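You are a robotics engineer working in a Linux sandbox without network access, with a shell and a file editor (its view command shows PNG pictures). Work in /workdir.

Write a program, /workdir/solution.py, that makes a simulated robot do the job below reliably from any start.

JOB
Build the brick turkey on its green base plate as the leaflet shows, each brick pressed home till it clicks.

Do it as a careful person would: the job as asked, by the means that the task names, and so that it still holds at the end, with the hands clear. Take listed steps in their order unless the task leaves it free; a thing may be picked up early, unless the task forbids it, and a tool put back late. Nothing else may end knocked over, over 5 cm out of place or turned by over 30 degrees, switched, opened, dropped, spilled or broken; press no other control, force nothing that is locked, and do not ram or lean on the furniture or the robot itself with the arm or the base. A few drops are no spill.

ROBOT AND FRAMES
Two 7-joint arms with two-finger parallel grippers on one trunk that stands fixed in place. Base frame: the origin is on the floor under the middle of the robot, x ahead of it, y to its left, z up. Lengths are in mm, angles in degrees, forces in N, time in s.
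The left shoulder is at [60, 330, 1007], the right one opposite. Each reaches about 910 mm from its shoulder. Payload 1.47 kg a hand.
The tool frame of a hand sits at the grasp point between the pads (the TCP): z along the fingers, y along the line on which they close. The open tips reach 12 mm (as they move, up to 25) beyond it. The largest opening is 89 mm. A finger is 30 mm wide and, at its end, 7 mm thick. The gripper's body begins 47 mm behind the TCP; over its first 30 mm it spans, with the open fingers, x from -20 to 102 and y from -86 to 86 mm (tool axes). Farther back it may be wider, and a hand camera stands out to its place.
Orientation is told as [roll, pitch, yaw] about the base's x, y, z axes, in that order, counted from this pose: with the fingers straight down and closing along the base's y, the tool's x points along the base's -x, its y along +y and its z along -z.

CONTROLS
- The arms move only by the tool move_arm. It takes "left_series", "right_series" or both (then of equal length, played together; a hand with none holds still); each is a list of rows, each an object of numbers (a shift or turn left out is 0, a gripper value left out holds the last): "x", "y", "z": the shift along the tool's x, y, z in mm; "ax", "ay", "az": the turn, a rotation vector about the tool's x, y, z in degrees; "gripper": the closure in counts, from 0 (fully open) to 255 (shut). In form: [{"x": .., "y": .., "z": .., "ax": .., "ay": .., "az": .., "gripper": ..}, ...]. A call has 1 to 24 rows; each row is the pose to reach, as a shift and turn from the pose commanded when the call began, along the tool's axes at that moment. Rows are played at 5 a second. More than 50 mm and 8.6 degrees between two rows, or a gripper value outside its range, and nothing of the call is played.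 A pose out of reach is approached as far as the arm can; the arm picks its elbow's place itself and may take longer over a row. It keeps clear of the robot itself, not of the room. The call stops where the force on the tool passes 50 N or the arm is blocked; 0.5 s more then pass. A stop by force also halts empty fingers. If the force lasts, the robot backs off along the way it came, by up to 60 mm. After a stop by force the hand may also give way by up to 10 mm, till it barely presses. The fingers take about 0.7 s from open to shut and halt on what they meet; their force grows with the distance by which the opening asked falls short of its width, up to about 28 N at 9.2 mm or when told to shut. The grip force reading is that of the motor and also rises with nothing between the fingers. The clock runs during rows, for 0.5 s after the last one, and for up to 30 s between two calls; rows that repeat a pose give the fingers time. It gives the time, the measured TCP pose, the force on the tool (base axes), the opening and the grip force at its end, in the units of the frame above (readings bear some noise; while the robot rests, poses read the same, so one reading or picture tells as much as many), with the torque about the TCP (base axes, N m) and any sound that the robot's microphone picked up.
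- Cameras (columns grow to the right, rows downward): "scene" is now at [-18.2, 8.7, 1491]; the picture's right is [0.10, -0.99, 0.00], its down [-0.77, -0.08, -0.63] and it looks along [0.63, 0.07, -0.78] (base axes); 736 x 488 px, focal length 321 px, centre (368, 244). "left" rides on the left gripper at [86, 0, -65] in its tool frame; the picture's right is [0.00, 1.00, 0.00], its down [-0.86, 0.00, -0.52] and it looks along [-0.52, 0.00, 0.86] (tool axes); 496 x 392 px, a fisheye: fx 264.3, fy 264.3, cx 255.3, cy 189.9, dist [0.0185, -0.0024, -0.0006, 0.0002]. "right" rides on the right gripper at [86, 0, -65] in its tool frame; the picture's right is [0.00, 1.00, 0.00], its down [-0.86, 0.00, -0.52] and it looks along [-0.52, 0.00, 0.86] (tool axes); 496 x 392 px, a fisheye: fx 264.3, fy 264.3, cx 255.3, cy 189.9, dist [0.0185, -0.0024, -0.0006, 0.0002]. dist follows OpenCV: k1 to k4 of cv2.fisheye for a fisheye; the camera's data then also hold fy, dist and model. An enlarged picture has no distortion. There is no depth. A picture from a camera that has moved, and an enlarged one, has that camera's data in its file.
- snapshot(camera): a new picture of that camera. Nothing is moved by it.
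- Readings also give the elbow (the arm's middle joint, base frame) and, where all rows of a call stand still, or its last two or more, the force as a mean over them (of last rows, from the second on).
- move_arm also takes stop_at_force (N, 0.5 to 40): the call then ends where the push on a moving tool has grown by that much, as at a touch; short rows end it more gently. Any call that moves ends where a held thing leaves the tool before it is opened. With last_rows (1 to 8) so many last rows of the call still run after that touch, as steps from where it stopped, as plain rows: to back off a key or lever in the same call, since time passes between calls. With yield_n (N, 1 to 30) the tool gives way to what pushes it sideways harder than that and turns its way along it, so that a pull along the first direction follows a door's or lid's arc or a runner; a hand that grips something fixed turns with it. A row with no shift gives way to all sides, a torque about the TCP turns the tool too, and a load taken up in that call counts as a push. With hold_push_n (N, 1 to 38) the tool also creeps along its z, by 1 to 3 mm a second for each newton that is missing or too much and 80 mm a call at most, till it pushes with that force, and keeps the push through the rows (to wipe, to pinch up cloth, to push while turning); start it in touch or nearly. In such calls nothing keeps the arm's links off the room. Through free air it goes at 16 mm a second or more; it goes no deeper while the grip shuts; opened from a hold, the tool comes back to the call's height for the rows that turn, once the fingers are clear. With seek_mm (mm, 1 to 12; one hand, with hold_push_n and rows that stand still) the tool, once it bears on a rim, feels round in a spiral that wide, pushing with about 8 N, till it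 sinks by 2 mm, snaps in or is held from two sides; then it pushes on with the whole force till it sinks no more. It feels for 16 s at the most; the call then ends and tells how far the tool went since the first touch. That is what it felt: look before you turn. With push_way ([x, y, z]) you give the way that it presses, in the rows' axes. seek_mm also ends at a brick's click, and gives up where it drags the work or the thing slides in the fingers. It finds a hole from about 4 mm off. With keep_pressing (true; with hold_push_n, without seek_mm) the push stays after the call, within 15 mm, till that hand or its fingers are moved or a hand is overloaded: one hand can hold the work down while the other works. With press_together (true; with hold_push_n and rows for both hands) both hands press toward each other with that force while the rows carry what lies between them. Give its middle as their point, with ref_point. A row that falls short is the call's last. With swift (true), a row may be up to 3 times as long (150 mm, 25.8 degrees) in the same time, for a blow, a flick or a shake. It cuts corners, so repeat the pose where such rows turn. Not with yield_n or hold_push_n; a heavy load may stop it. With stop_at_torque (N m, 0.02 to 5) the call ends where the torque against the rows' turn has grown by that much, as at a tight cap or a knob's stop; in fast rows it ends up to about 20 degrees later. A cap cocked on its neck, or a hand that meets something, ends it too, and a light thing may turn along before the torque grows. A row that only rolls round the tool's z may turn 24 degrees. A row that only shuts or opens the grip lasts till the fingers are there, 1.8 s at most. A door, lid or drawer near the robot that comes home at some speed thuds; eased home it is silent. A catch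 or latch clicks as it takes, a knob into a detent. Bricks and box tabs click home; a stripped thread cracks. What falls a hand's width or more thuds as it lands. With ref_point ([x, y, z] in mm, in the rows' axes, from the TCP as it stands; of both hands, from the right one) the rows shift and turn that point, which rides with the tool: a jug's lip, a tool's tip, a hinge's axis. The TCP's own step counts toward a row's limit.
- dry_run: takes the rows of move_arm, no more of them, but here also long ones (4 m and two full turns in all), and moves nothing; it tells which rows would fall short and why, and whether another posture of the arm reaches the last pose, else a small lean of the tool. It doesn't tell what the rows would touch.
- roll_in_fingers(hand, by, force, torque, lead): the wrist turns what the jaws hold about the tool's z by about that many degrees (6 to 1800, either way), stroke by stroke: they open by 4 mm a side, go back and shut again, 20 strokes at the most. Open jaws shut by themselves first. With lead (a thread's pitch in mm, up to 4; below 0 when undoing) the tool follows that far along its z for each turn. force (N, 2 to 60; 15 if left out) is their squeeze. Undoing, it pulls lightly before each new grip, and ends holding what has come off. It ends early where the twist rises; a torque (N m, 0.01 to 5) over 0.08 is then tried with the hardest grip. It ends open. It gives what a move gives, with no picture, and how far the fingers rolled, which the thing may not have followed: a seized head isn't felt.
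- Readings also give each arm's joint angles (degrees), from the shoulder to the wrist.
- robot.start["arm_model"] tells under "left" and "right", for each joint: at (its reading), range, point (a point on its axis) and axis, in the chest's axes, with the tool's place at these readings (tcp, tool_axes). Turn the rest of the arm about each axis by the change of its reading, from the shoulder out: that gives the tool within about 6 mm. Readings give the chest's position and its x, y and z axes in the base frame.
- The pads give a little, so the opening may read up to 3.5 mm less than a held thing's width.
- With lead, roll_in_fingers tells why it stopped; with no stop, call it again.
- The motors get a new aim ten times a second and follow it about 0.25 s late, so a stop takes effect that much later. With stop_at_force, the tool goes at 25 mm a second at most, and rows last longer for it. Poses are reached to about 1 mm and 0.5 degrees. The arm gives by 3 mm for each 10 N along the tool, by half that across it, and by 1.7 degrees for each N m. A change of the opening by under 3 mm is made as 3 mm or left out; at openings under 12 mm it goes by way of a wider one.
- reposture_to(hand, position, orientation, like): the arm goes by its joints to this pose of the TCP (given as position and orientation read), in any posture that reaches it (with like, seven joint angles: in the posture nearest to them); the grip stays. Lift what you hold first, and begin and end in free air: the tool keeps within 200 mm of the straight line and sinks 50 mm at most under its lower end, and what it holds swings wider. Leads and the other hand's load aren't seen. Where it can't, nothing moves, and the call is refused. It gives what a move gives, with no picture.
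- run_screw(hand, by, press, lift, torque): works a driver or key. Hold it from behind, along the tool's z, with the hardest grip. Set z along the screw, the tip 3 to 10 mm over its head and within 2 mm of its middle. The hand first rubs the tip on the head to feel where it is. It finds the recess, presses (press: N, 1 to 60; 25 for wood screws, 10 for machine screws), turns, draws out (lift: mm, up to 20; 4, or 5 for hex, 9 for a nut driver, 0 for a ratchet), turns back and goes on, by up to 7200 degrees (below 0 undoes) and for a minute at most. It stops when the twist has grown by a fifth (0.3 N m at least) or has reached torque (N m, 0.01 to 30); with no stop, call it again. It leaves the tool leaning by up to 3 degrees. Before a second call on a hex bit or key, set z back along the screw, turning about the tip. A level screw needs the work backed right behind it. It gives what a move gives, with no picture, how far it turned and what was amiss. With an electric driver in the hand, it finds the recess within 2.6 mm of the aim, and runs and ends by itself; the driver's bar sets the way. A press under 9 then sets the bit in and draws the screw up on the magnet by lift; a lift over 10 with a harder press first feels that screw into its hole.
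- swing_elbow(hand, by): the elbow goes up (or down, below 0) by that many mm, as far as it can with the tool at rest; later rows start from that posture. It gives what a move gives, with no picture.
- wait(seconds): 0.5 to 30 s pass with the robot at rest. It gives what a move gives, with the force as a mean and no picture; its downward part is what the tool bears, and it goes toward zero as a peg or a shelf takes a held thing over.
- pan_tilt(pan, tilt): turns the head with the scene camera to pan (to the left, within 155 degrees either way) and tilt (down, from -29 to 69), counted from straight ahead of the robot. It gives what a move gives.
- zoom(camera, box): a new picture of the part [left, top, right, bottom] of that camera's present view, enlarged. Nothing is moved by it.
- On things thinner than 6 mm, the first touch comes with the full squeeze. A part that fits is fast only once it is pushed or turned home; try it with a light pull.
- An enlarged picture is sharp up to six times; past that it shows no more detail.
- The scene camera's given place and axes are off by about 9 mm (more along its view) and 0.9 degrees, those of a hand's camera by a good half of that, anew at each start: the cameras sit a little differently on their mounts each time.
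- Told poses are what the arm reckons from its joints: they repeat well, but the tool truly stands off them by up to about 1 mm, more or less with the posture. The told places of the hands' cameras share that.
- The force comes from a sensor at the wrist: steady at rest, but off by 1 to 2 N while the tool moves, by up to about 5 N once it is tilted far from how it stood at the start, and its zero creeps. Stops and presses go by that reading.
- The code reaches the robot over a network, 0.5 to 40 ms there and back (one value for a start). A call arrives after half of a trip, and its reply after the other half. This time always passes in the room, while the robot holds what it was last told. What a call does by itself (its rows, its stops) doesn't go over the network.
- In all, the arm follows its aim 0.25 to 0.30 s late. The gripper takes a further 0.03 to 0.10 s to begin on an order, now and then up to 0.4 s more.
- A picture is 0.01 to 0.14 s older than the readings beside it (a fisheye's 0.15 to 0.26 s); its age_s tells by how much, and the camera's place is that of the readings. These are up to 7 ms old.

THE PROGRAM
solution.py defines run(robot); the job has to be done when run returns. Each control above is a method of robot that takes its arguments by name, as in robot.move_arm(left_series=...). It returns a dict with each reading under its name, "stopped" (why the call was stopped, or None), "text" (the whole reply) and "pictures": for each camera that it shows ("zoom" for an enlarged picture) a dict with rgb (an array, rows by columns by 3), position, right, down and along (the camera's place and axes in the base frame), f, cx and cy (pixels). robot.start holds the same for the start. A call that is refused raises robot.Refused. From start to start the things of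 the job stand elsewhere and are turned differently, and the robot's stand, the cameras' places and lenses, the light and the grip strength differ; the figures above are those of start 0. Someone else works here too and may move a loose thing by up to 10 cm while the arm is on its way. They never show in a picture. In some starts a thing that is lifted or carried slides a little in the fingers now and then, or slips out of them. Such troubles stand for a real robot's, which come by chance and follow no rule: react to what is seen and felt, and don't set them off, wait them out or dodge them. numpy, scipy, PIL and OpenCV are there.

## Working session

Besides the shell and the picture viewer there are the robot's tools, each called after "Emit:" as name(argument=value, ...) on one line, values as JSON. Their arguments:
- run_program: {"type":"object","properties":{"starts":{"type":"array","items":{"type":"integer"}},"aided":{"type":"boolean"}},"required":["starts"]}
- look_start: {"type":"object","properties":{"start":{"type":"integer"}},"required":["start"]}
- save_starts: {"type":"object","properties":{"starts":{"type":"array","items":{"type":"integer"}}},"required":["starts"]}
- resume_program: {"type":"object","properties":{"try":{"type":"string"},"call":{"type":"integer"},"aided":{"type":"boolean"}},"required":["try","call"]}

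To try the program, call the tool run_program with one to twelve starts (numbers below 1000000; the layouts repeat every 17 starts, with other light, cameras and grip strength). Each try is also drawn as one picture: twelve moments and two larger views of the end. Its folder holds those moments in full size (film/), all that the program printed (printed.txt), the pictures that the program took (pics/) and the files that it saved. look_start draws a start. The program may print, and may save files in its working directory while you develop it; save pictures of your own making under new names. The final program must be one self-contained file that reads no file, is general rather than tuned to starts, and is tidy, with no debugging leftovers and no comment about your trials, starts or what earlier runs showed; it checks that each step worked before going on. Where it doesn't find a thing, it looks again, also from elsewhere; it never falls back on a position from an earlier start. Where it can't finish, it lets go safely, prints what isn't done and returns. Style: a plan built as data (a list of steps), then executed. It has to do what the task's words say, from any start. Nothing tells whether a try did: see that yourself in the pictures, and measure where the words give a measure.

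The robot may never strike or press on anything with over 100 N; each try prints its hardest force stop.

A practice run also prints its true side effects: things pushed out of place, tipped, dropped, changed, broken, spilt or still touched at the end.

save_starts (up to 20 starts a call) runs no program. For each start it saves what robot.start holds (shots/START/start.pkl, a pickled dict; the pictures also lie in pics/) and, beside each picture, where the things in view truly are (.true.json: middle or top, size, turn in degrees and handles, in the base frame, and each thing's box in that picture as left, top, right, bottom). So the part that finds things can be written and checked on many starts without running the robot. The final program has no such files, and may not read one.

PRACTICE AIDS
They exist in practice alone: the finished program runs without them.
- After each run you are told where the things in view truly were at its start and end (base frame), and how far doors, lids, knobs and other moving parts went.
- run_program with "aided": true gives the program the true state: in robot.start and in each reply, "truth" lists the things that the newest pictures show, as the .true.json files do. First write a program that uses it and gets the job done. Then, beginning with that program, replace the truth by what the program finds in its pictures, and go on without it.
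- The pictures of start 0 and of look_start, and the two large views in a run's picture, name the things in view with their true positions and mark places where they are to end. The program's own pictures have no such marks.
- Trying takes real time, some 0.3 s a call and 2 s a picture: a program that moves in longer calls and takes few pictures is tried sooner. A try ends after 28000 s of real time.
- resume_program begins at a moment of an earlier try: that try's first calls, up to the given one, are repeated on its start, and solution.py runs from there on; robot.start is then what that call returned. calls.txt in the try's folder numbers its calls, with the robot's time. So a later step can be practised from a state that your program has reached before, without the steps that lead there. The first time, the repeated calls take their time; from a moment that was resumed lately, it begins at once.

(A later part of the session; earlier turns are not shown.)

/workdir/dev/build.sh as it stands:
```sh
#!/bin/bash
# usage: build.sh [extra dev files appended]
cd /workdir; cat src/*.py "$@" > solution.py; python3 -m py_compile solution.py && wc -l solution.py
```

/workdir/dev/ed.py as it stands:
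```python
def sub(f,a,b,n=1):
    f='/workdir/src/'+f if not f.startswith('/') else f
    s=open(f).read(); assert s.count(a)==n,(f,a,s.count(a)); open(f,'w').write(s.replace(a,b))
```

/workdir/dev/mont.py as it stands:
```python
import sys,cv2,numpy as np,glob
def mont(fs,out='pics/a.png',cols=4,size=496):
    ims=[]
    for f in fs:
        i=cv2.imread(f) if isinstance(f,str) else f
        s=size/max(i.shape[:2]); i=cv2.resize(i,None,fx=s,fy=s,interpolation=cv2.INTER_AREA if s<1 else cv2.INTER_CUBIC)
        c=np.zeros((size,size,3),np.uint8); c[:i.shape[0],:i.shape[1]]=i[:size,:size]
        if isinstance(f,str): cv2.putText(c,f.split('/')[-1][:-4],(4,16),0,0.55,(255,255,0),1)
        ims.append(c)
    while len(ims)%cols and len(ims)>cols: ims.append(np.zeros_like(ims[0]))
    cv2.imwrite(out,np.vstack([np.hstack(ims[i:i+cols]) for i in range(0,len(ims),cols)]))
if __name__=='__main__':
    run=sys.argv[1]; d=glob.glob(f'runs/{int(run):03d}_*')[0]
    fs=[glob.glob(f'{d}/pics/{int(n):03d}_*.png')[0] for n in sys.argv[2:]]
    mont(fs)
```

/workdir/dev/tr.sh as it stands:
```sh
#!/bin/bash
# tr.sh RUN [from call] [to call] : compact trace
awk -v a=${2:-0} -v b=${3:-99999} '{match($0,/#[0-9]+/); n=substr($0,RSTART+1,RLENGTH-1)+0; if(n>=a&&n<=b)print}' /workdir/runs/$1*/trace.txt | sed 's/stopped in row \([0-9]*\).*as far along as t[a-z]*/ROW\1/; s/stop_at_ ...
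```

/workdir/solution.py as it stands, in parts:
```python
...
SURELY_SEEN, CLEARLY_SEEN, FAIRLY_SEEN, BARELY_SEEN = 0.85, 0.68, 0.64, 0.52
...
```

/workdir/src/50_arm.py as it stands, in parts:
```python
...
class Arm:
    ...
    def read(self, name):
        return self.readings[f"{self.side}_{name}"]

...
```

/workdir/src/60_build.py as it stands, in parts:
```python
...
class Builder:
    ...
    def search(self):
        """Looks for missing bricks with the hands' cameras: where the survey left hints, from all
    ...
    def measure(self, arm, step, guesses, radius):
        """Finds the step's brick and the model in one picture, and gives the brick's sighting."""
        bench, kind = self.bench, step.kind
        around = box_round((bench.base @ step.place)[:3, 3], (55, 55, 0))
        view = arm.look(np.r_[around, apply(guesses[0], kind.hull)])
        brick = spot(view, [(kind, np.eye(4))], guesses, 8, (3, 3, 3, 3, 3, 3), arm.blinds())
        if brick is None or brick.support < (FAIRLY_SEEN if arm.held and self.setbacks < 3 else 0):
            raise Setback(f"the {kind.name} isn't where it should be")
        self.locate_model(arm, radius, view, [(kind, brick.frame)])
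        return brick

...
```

```bash
cd /workdir; W=170 dev/tr.sh 033_start86 30 92 | grep -v loose | head -80
```

```text
[50 #31] spot green base plate 1 ('0.89 0.93', [3.5, 1.9, -8.6, -0.5, -0.3, 0.2], '[724.3 77.4 740.1] yaw 104.5 tilt [-0.5 -0.3]')
[50 #34] base [724.3 77.4 740.1] yaw 104.5 tilt [-0.5 -0.3] level 740.101291974822 hints [array([ 630.26, -278.64]), array([658.26, 267.36]), array([659.26, 266.36])] dou
[50 #34] survey
[50 #36] spot green base plate 1 ('0.89 0.93', [-3.5, -2.0, 8.6, 0.4, 0.2, -0.3], '[720.8 75.4 748.7] yaw 104.3 tilt [-0.1 -0.1]')
[50 #39] base [720.8 75.4 748.7] yaw 104.3 tilt [-0.1 -0.1] level 748.7499979570694 hints [array([484.23, 153.74])] doubt [('brown 2x4 brick', '[498. 128. 752.3] yaw 135.
[71 #40] move l 13 [483.8, 154.2, 948.3] [-0.2, 0.2, 157.1] F [-0.1, 0.0, 0.2] w 88.9 0.1 
[72 #42] STRAY [484.23 153.74] ['brown 2x4 brick'] last ('brown 2x4 brick', '[500.4 129.5 747.4] yaw 137.7 tilt [ 0.5 -11.8]')
[72 #42] do step 2 (orange 2x4 plate)
[72 #42] relocate
[72 #42] pick
[72 #42] way left brown 2x4 brick [623.8 -24.1 749.5] yaw 92.3 tilt [-0.6 -1.4] cost 35 opening 75.4
[78 #43] move l 9 [623.5, -23.2, 821.0] [0.5, -0.1, -177.6] F [0.3, 0.0, 0.6] w 74.9 0.2 
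[80 #45] spot brown 2x4 brick 1 ('0.89 0.95', [1.2, -0.6, -0.9, 0.8, 1.5, 0.4], '[625. -24.7 748.6] yaw 92.7 tilt [0.2 0. ]')
[81 #46] move l 1 [626.3, -25.4, 801.3] [-0.1, -1.5, -177.1] F [0.3, 0.0, 0.2] w 74.9 0.0 
[83 #47] move l 6 {'stop': 5} [625.1, -25.4, 775.5] [-0.1, -1.6, -177.1] F [0.1, 0.1, 0.4] w 74.9 0.1 
[84 #48] move l 2 [625.9, -25.5, 776.1] [-0.1, -1.5, -177.1] F [0.1, 0.2, 0.3] w 74.9 0.0 
[85 #49] move l 2 [625.5, -25.2, 776.0] [-0.1, -1.5, -177.1] F [0.1, -0.1, 0.3] w 74.9 0.1 
[86 #50] move l 1 [625.5, -25.1, 776.1] [-0.1, -1.5, -177.1] F [0.1, -0.2, 0.4] w 63.7 28.0 
[86 #50] held [ -0.4 -0.3 -27.4] yaw -90.1 tilt [0.1 1.5] [13.5, 57.6, 30.4, 67.8, -27.8, 63.0, 47.9]
[86 #50] set_down
[89 #51] move l 11 [592.5, 197.2, 795.4] [0.0, -1.5, -177.6] F [0.2, 0.0, 0.2] w 63.7 27.8 
[92 #52] move l 9 {'stop': 3} [593.0, 197.1, 775.9] [0.0, -1.5, -177.6] F [0.1, -0.1, 1.0] w 63.7 27.6 stopped in row 9 ( 
[93 #53] move l 1 [593.0, 197.0, 775.9] [0.0, -1.5, -177.6] F [0.1, 0.0, 0.4] w 73.4 0.1 
[94 #54] move l 2 [592.6, 197.0, 820.8] [0.0, -1.5, -177.6] F [0.2, -0.1, 0.3] w 73.4 0.1 
[94 #54] touch
[96 #55] move l 9 [720.3, 75.5, 813.6] [0.2, -0.1, 175.3] F [0.0, -0.2, 0.1] w 0.0 22.6 
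[100 #56] move l 19 {'stop': 3} [721.4, 75.4, 773.2] [0.2, -0.1, 175.3] F [-0.1, -0.1, 0.6] w 0.0 22.6 stopped in row 16 
[100 #56] SETBACK in do the fingers didn't meet the model
[100 #56] empty
[101 #57] move l 2 [721.1, 75.1, 830.7] [0.3, -0.1, 175.3] F [0.2, 0.2, 0.2] w 0.0 22.4 
[101 #57] survey
[106 #58] move l 20 [284.8, 502.4, 990.5] [-0.1, -0.1, 122.8] F [0.2, 0.4, 0.3] w 0.0 22.8 
[106 #59] move l 1 [259.7, 500.2, 998.5] [-0.1, -0.1, 119.9] F [0.2, -0.2, 0.3] w 0.0 22.3 
[106 #61] spot green base plate 1 ('0.88 0.96', [-3.6, -0.6, -0.2, -0.1, 0.1, 104.3], '[706.9 162.9 748.6] yaw 104.3 tilt [-0.1 -0.1]')
[106 #64] base [706.9 162.9 748.6] yaw 104.3 tilt [-0.1 -0.1] level 748.7499979570694 hints [array([523.21, 117.72])] doubt [('brown 2x4 brick', '[498. 127.8 752.4] yaw 1
[123 #65] move l 15 [523.8, 117.5, 948.6] [0.1, -0.1, 155.5] F [0.1, -0.1, 0.4] w 88.9 0.0 
[124 #67] STRAY [523.21 117.72] ['brown 2x4 brick'] last ('brown 2x4 brick', '[500.3 129.5 747. ] yaw 138.0 tilt [ -0.1 -12.2]')
[124 #67] do step 2 (orange 2x4 plate)
[124 #67] relocate
[124 #67] pick
[124 #67] way left brown 2x4 brick [590.7 197.9 749.1] yaw 92.4 tilt [-0. -1.3] cost 16 opening 75.4
[129 #68] move l 6 [590.1, 197.4, 821.4] [-0.1, -0.2, -177.6] F [-0.1, -0.4, 0.3] w 74.9 0.0 
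[130 #70] spot brown 2x4 brick 1 ('0.90 0.96', [1.5, -0.3, -0.9, 0.2, 1.3, -0.1], '[592.1 197.6 748.3] yaw 92.4 tilt [ 0.2 -0. ]')
[131 #71] move l 1 [593.6, 197.5, 800.7] [0.0, -1.1, -177.7] F [0.1, 0.0, 0.4] w 74.9 0.1 
[133 #72] move l 6 {'stop': 5} [593.1, 197.0, 775.4] [0.0, -1.1, -177.7] F [0.3, -0.1, 0.6] w 74.9 0.1 
[134 #73] move l 1 [593.1, 196.9, 775.5] [0.0, -1.1, -177.7] F [0.1, -0.1, 0.5] w 63.7 27.4 
[134 #73] held [ 0.1 -0.7 -26.8] yaw -89.8 tilt [-0. 1.1] [-22.7, 39.3, 41.2, 106.6, -33.7, 48.1, 38.2]
[134 #73] set_down
[136 #74] move l 6 [568.6, 220.7, 795.9] [0.0, -1.1, -177.7] F [0.0, -0.2, 0.4] w 63.7 27.8 
[138 #75] move l 9 {'stop': 3} [569.3, 221.2, 775.6] [0.0, -1.1, -177.6] F [0.0, -0.2, 0.8] w 63.7 27.8 stopped in row 9 ( 
[140 #76] move l 1 [569.3, 221.2, 775.6] [0.0, -1.1, -177.6] F [0.1, -0.1, 0.3] w 73.4 0.1 
[141 #77] move l 2 [569.2, 221.0, 820.6] [0.0, -1.1, -177.6] F [0.2, -0.2, 0.2] w 73.4 0.0 
[141 #77] relocate
[141 #77] pick
[141 #77] way left brown 2x2 brick [689.9 256.2 749.1] yaw 90.1 tilt [-0.2 -1.1] cost 221 opening 43.4
[144 #78] move l 7 [689.3, 256.3, 828.6] [0.3, 0.0, -179.9] F [0.1, -0.1, 0.1] w 43.6 0.0 
[145 #80] spot brown 2x2 brick 1 ('0.89 0.92', [1.5, 0.2, -0.7, 0.5, 1.3, -0.1], '[691.3 256.4 748.4] yaw 89.9 tilt [0.3 0.1]')
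[146 #81] move l 1 [692.5, 256.7, 807.6] [0.0, -1.0, -179.9] F [0.2, -0.2, 0.1] w 43.6 0.1 
[148 #82] move l 5 {'stop': 5} [691.9, 255.6, 782.6] [0.0, -1.0, -179.9] F [0.2, -0.3, 0.7] w 43.6 0.0 
[149 #83] move l 1 [691.9, 255.7, 782.8] [0.0, -1.0, -179.9] F [0.2, 0.0, 0.7] w 31.7 27.9 
[149 #83] held [ -0.3 -0.6 -34.1] yaw -90.0 tilt [-0. 1.] [-19.5, 52.2, 37.3, 80.6, -33.6, 59.6, 24.8]
[149 #83] set_down
[152 #84] move l 11 [616.5, 461.2, 802.8] [-0.1, -1.0, -179.9] F [-0.1, 0.0, 0.0] w 31.7 27.5 
[154 #85] move l 9 {'stop': 3} [617.3, 460.6, 783.0] [0.0, -1.0, -179.9] F [0.3, -0.2, 0.3] w 31.7 27.8 stopped in row 9 ( 
[155 #86] move l 1 [617.3, 460.8, 783.0] [0.0, -1.0, -179.9] F [0.3, -0.1, 0.3] w 41.8 0.0 
[156 #87] move l 2 [617.1, 460.4, 827.2] [0.0, -0.9, -179.9] F [0.0, 0.1, -0.1] w 41.8 0.0 
[156 #87] touch
[160 #88] move l 10 [706.1, 164.2, 812.5] [-0.1, -0.1, 152.5] F [0.0, -0.2, 0.4] w 0.0 20.7 
[163 #89] move l 19 {'stop': 3} [707.6, 163.5, 783.6] [-0.1, -0.1, 152.5] F [-0.1, 0.1, 0.8] w 0.0 20.6 stopped in row 13 
[167 #90] move l 20 {'push': 8} [647.5, 92.0, 783.5] [-0.1, 0.2, 152.5] F [1.1, -0.7, 7.2] w 0.0 22.0 
[170 #91] move l 14 {'push': 8} [595.5, 31.7, 783.4] [-0.2, 0.2, 152.6] F [2.1, 1.2, 7.5] w 0.0 22.2 
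[173 #92] move l 2 [595.1, 31.5, 838.4] [0.0, 0.5, 152.6] F [-0.1, 0.0, 0.3] w 88.9 0.0 
[173 #92] SHORT [-0.4 -0.2 -5. -0.32 -0.17 -0. ] clock: 172.8 left_position: [595.1, 31.5, 838.4] left_orientation: [0.0, 0.5, 152.6] left_ft_force: [-0.1, 0.0, 0.3] left
```

```bash
cd /workdir; cat > dev/heldsup.py <<'E'
import glob,re,collections,numpy as np
d=collections.defaultdict(list)
for f in sorted(glob.glob('/workdir/runs/0[23][0-9]_*/trace.txt')):
    if f.split('/')[3][:3] not in('026','029','030','033','034','035'): continue
    L=open(f).read().split('\n')
    for i,l in enumerate(L):
        if 'in hand' in l or 'SETBACK in measure' in l:
            for j in (i-1,i-2):
                m=re.search(r"spot (.*) 1 \('([\d.]+) ([\d.]+)', (\[.*?\])",L[j])
                if m and 'green' not in m[1]:
                    d[m[1]].append((float(m[2]),float(m[3]),f.split('/')[3],m[4],'SETBACK' in l)); break
for k,v in d.items():
    v.sort(); print(k,len(v),np.percentile([x[0] for x in v],[5,50]).round(2)); 
    for x in v[:4]:
        if x[0]<0.7: print('    ',x)
E
python3 dev/heldsup.py
```

```text
orange 2x4 plate 48 [0.79 0.86]
brown 2x4 brick 145 [0.79 0.87]
red 2x3 brick 97 [0.8  0.86]
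orange 2x4 brick 98 [0.81 0.85]
yellow 2x4 brick 49 [0.79 0.85]
yellow sloped brick 104 [0.78 0.85]
red 2x2 brick 48 [0.78 0.87]
yellow 2x3 plate 48 [0.79 0.85]
brown 2x2 brick 55 [0.74 0.83]
     (0.68, 0.76, '033_start88', '[-0.7, 0.5, -0.8, 0.1, -0.4, -0.5]', False)
black round brick 50 [0.65 0.76]
     (0.61, 0.68, '033_start88', '[0.5, -0.7, -0.1, -0.9, -0.1, 0.5]', True)
     (0.61, 0.74, '033_start88', '[0.4, 0.1, 0.7, -0.1, -0.4, 0.0]', True)
     (0.64, 0.75, '030_start73', '[-0.7, 1.3, 1.2, -0.4, -0.2, 0.1]', True)
     (0.66, 0.69, '033_start90', '[-0.6, -0.1, -0.5, -0.3, -0.5, 0.1]', False)
```

```bash
cd /workdir; grep -B1 -h "SETBACK in measure" runs/0[23]*/trace.txt | grep spot | sed 's/  */ /g' | cut -c1-160 | head -30; echo; grep -l "SETBACK in measure" runs/0[23]*/trace.txt | head -20
```

```text
[491 #324] spot black round brick 1 ('0.64 0.75', [-0.7, 1.3, 1.2, -0.4, -0.2, 0.1], '[516.3 -37.7 856.7] yaw 7.0 tilt [-0.4 -0.1]')
[579 #377] spot black round brick 1 ('0.61 0.74', [0.4, 0.1, 0.7, -0.1, -0.4, 0.0], '[598.4 -33.1 856.9] yaw 46.1 tilt [ 0.1 -0.2]')
[614 #398] spot black round brick 1 ('0.61 0.68', [0.5, -0.7, -0.1, -0.9, -0.1, 0.5], '[597.7 -33.3 858.2] yaw 46.2 tilt [-0.9 -0.3]')

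runs/030_start73/trace.txt
runs/033_start88/trace.txt
```

```bash
cd /workdir; cat dev/show.py; python3 dev/show.py 033_start88 377 398 420
```

```text
from lib import *
L=logs(sys.argv[1]); ims=[]
for n in sys.argv[2:]:
    raw=n.endswith('r'); l=[l for l in L if l['n']==int(n.rstrip('r'))][0]; v=view_of(l); items=[]
    if not raw:
        bl=blinds_of(l)
        if l['held']:
            k=KN[l['held'][0]]; f=l['hand']@l['held'][1]; items.append((Outline(v,[(k,I4)],f,bl),f)); bl=bl+[(k,f)]
        items.append((Outline(v,built(l['nbuilt']),l['base'],bl),l['base']))
    im=draw(v,items)
    if not raw:
        for s,f in blinds_of(l): wire(im,v,s,f)
    cv2.putText(im,f"{n} {l['tag']}",(8,30),0,1,(255,255,255),2); ims.append(im)
mont(ims,'/workdir/pics/a.png',cols=min(len(ims),int(os.environ.get('C',3))),size=int(os.environ.get('S',640)))
```

View /workdir/pics/a.png

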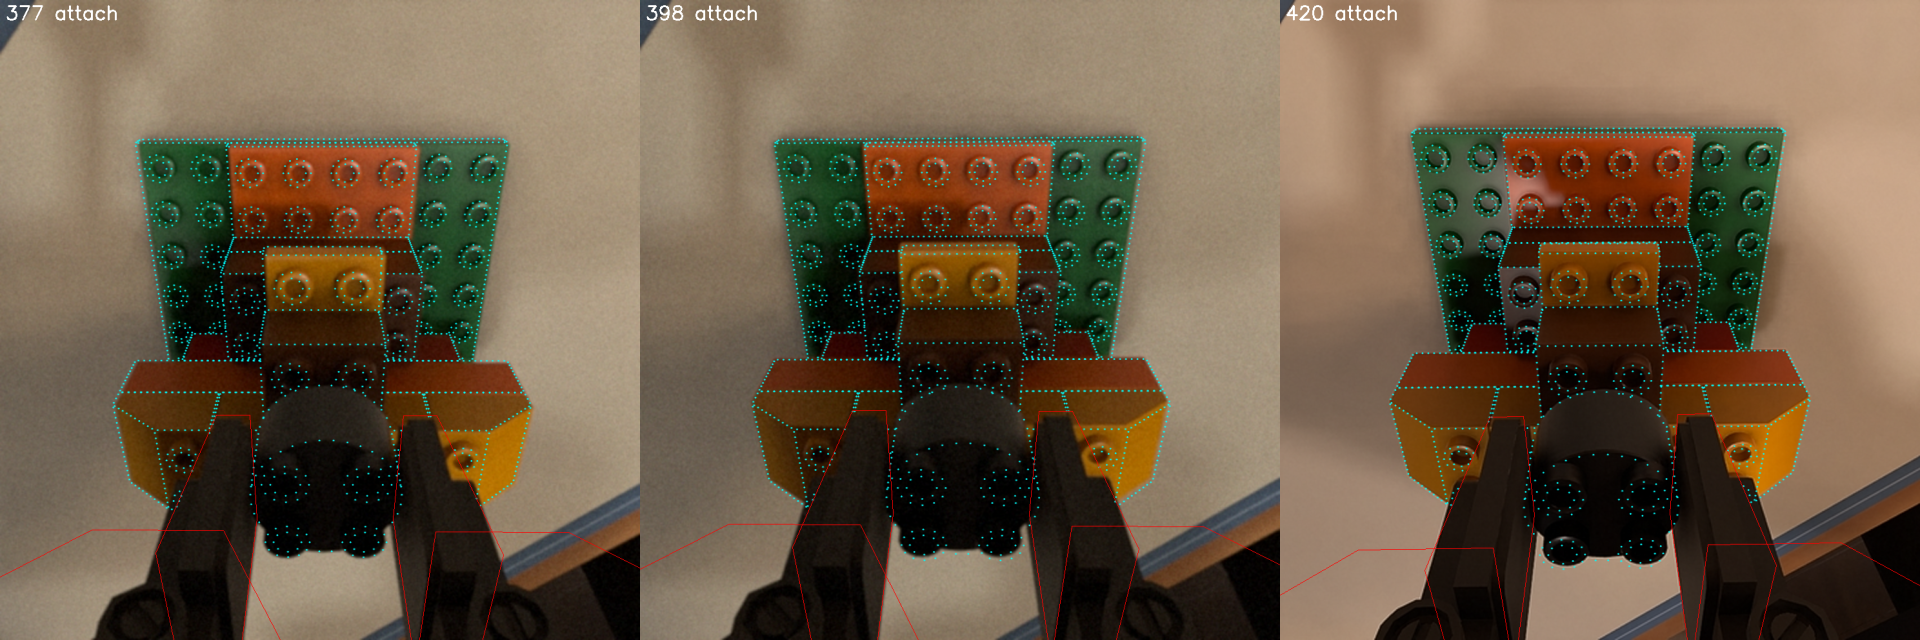

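```bash
cd /workdir/dev && cat > e.py <<'E'
from ed import sub
sub('60_build.py','''        if brick is None or brick.support < (FAIRLY_SEEN if arm.held and self.setbacks < 3 else 0):
''','''        needed = FAIRLY_SEEN if arm.held and self.setbacks < 3 else BARELY_SEEN
        if brick is None or max(brick.support, brick.body_support) < needed:
''')
E
cat ed.py; PYTHONPATH=. python3 e.py; cd ..; grep -n -A3 "needed = " src/60_build.py; dev/build.sh; awk 'length>120' solution.py | head; python3 dev/mock.py 3 2>&1 | tail -3; grep -nE "open\(|pickle|truth|trace|TODO|debug" solution.py | head; python3 -m pyflakes solution.py 2>&1 | head
```

```text
def sub(f,a,b,n=1):
    f='/workdir/src/'+f if not f.startswith('/') else f
    s=open(f).read(); assert s.count(a)==n,(f,a,s.count(a)); open(f,'w').write(s.replace(a,b))
367:        needed = FAIRLY_SEEN if arm.held and self.setbacks < 3 else BARELY_SEEN
368-        if brick is None or max(brick.support, brick.body_support) < needed:
369-            raise Setback(f"the {kind.name} isn't where it should be")
370-        self.locate_model(arm, radius, view, [(kind, brick.frame)])
1718 solution.py
AttributeError: 'Seen' object has no attribute 'body_support'

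     0 {'survey': 3} clock 56 cpu 1
python3.13: No module named pyflakes
```

```bash
cd /workdir; grep -n "class Seen" -A6 dev/mock.py; grep -n "solution\|src/" dev/mock.py dev/lib.py | head
```

```text
90:class Seen:
91-    def __init__(s,f): s.frame=f; s.support=1
92-    def steadied(s,*a): return s.frame
93-def spot(view,parts,guesses,radius,spread,blinds=()):
94-    if parts[0][0] is BASE: fs=[W.b.base@pose(yaw=t) for t in ((0,180) if len(parts)==1 else (0,))]
95-    else: fs=[f for k in W.b.loose+[h[0] for h in W.held.values()] if k.kind is parts[0][0] for f in symmetries(k)]
96-    fs=[f for f in fs if norm((f-guesses[0])[:2,3])<radius+3]
dev/lib.py:2:exec(''.join(open(f).read() for f in sorted(glob.glob('/workdir/src/*.py'))))
```

```bash
cd /workdir; sed -i 's/s.frame=f; s.support=1/s.frame=f; s.support=s.body_support=1/' dev/mock.py; python3 dev/mock.py 3 2>&1 | tail -3; dev/build.sh; tail -5 solution.py; rm -rf dev/src_034; cp -r src dev/src_034
```

```text
3 The turkey is built.
     15 {'survey': 3} clock 372 cpu 8
1718 solution.py
        print("Not done: " + ", ".join(map(str, self.todo)) if self.todo else "The turkey is built.")


def run(robot):
    Builder(robot).build(PLAN)
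```

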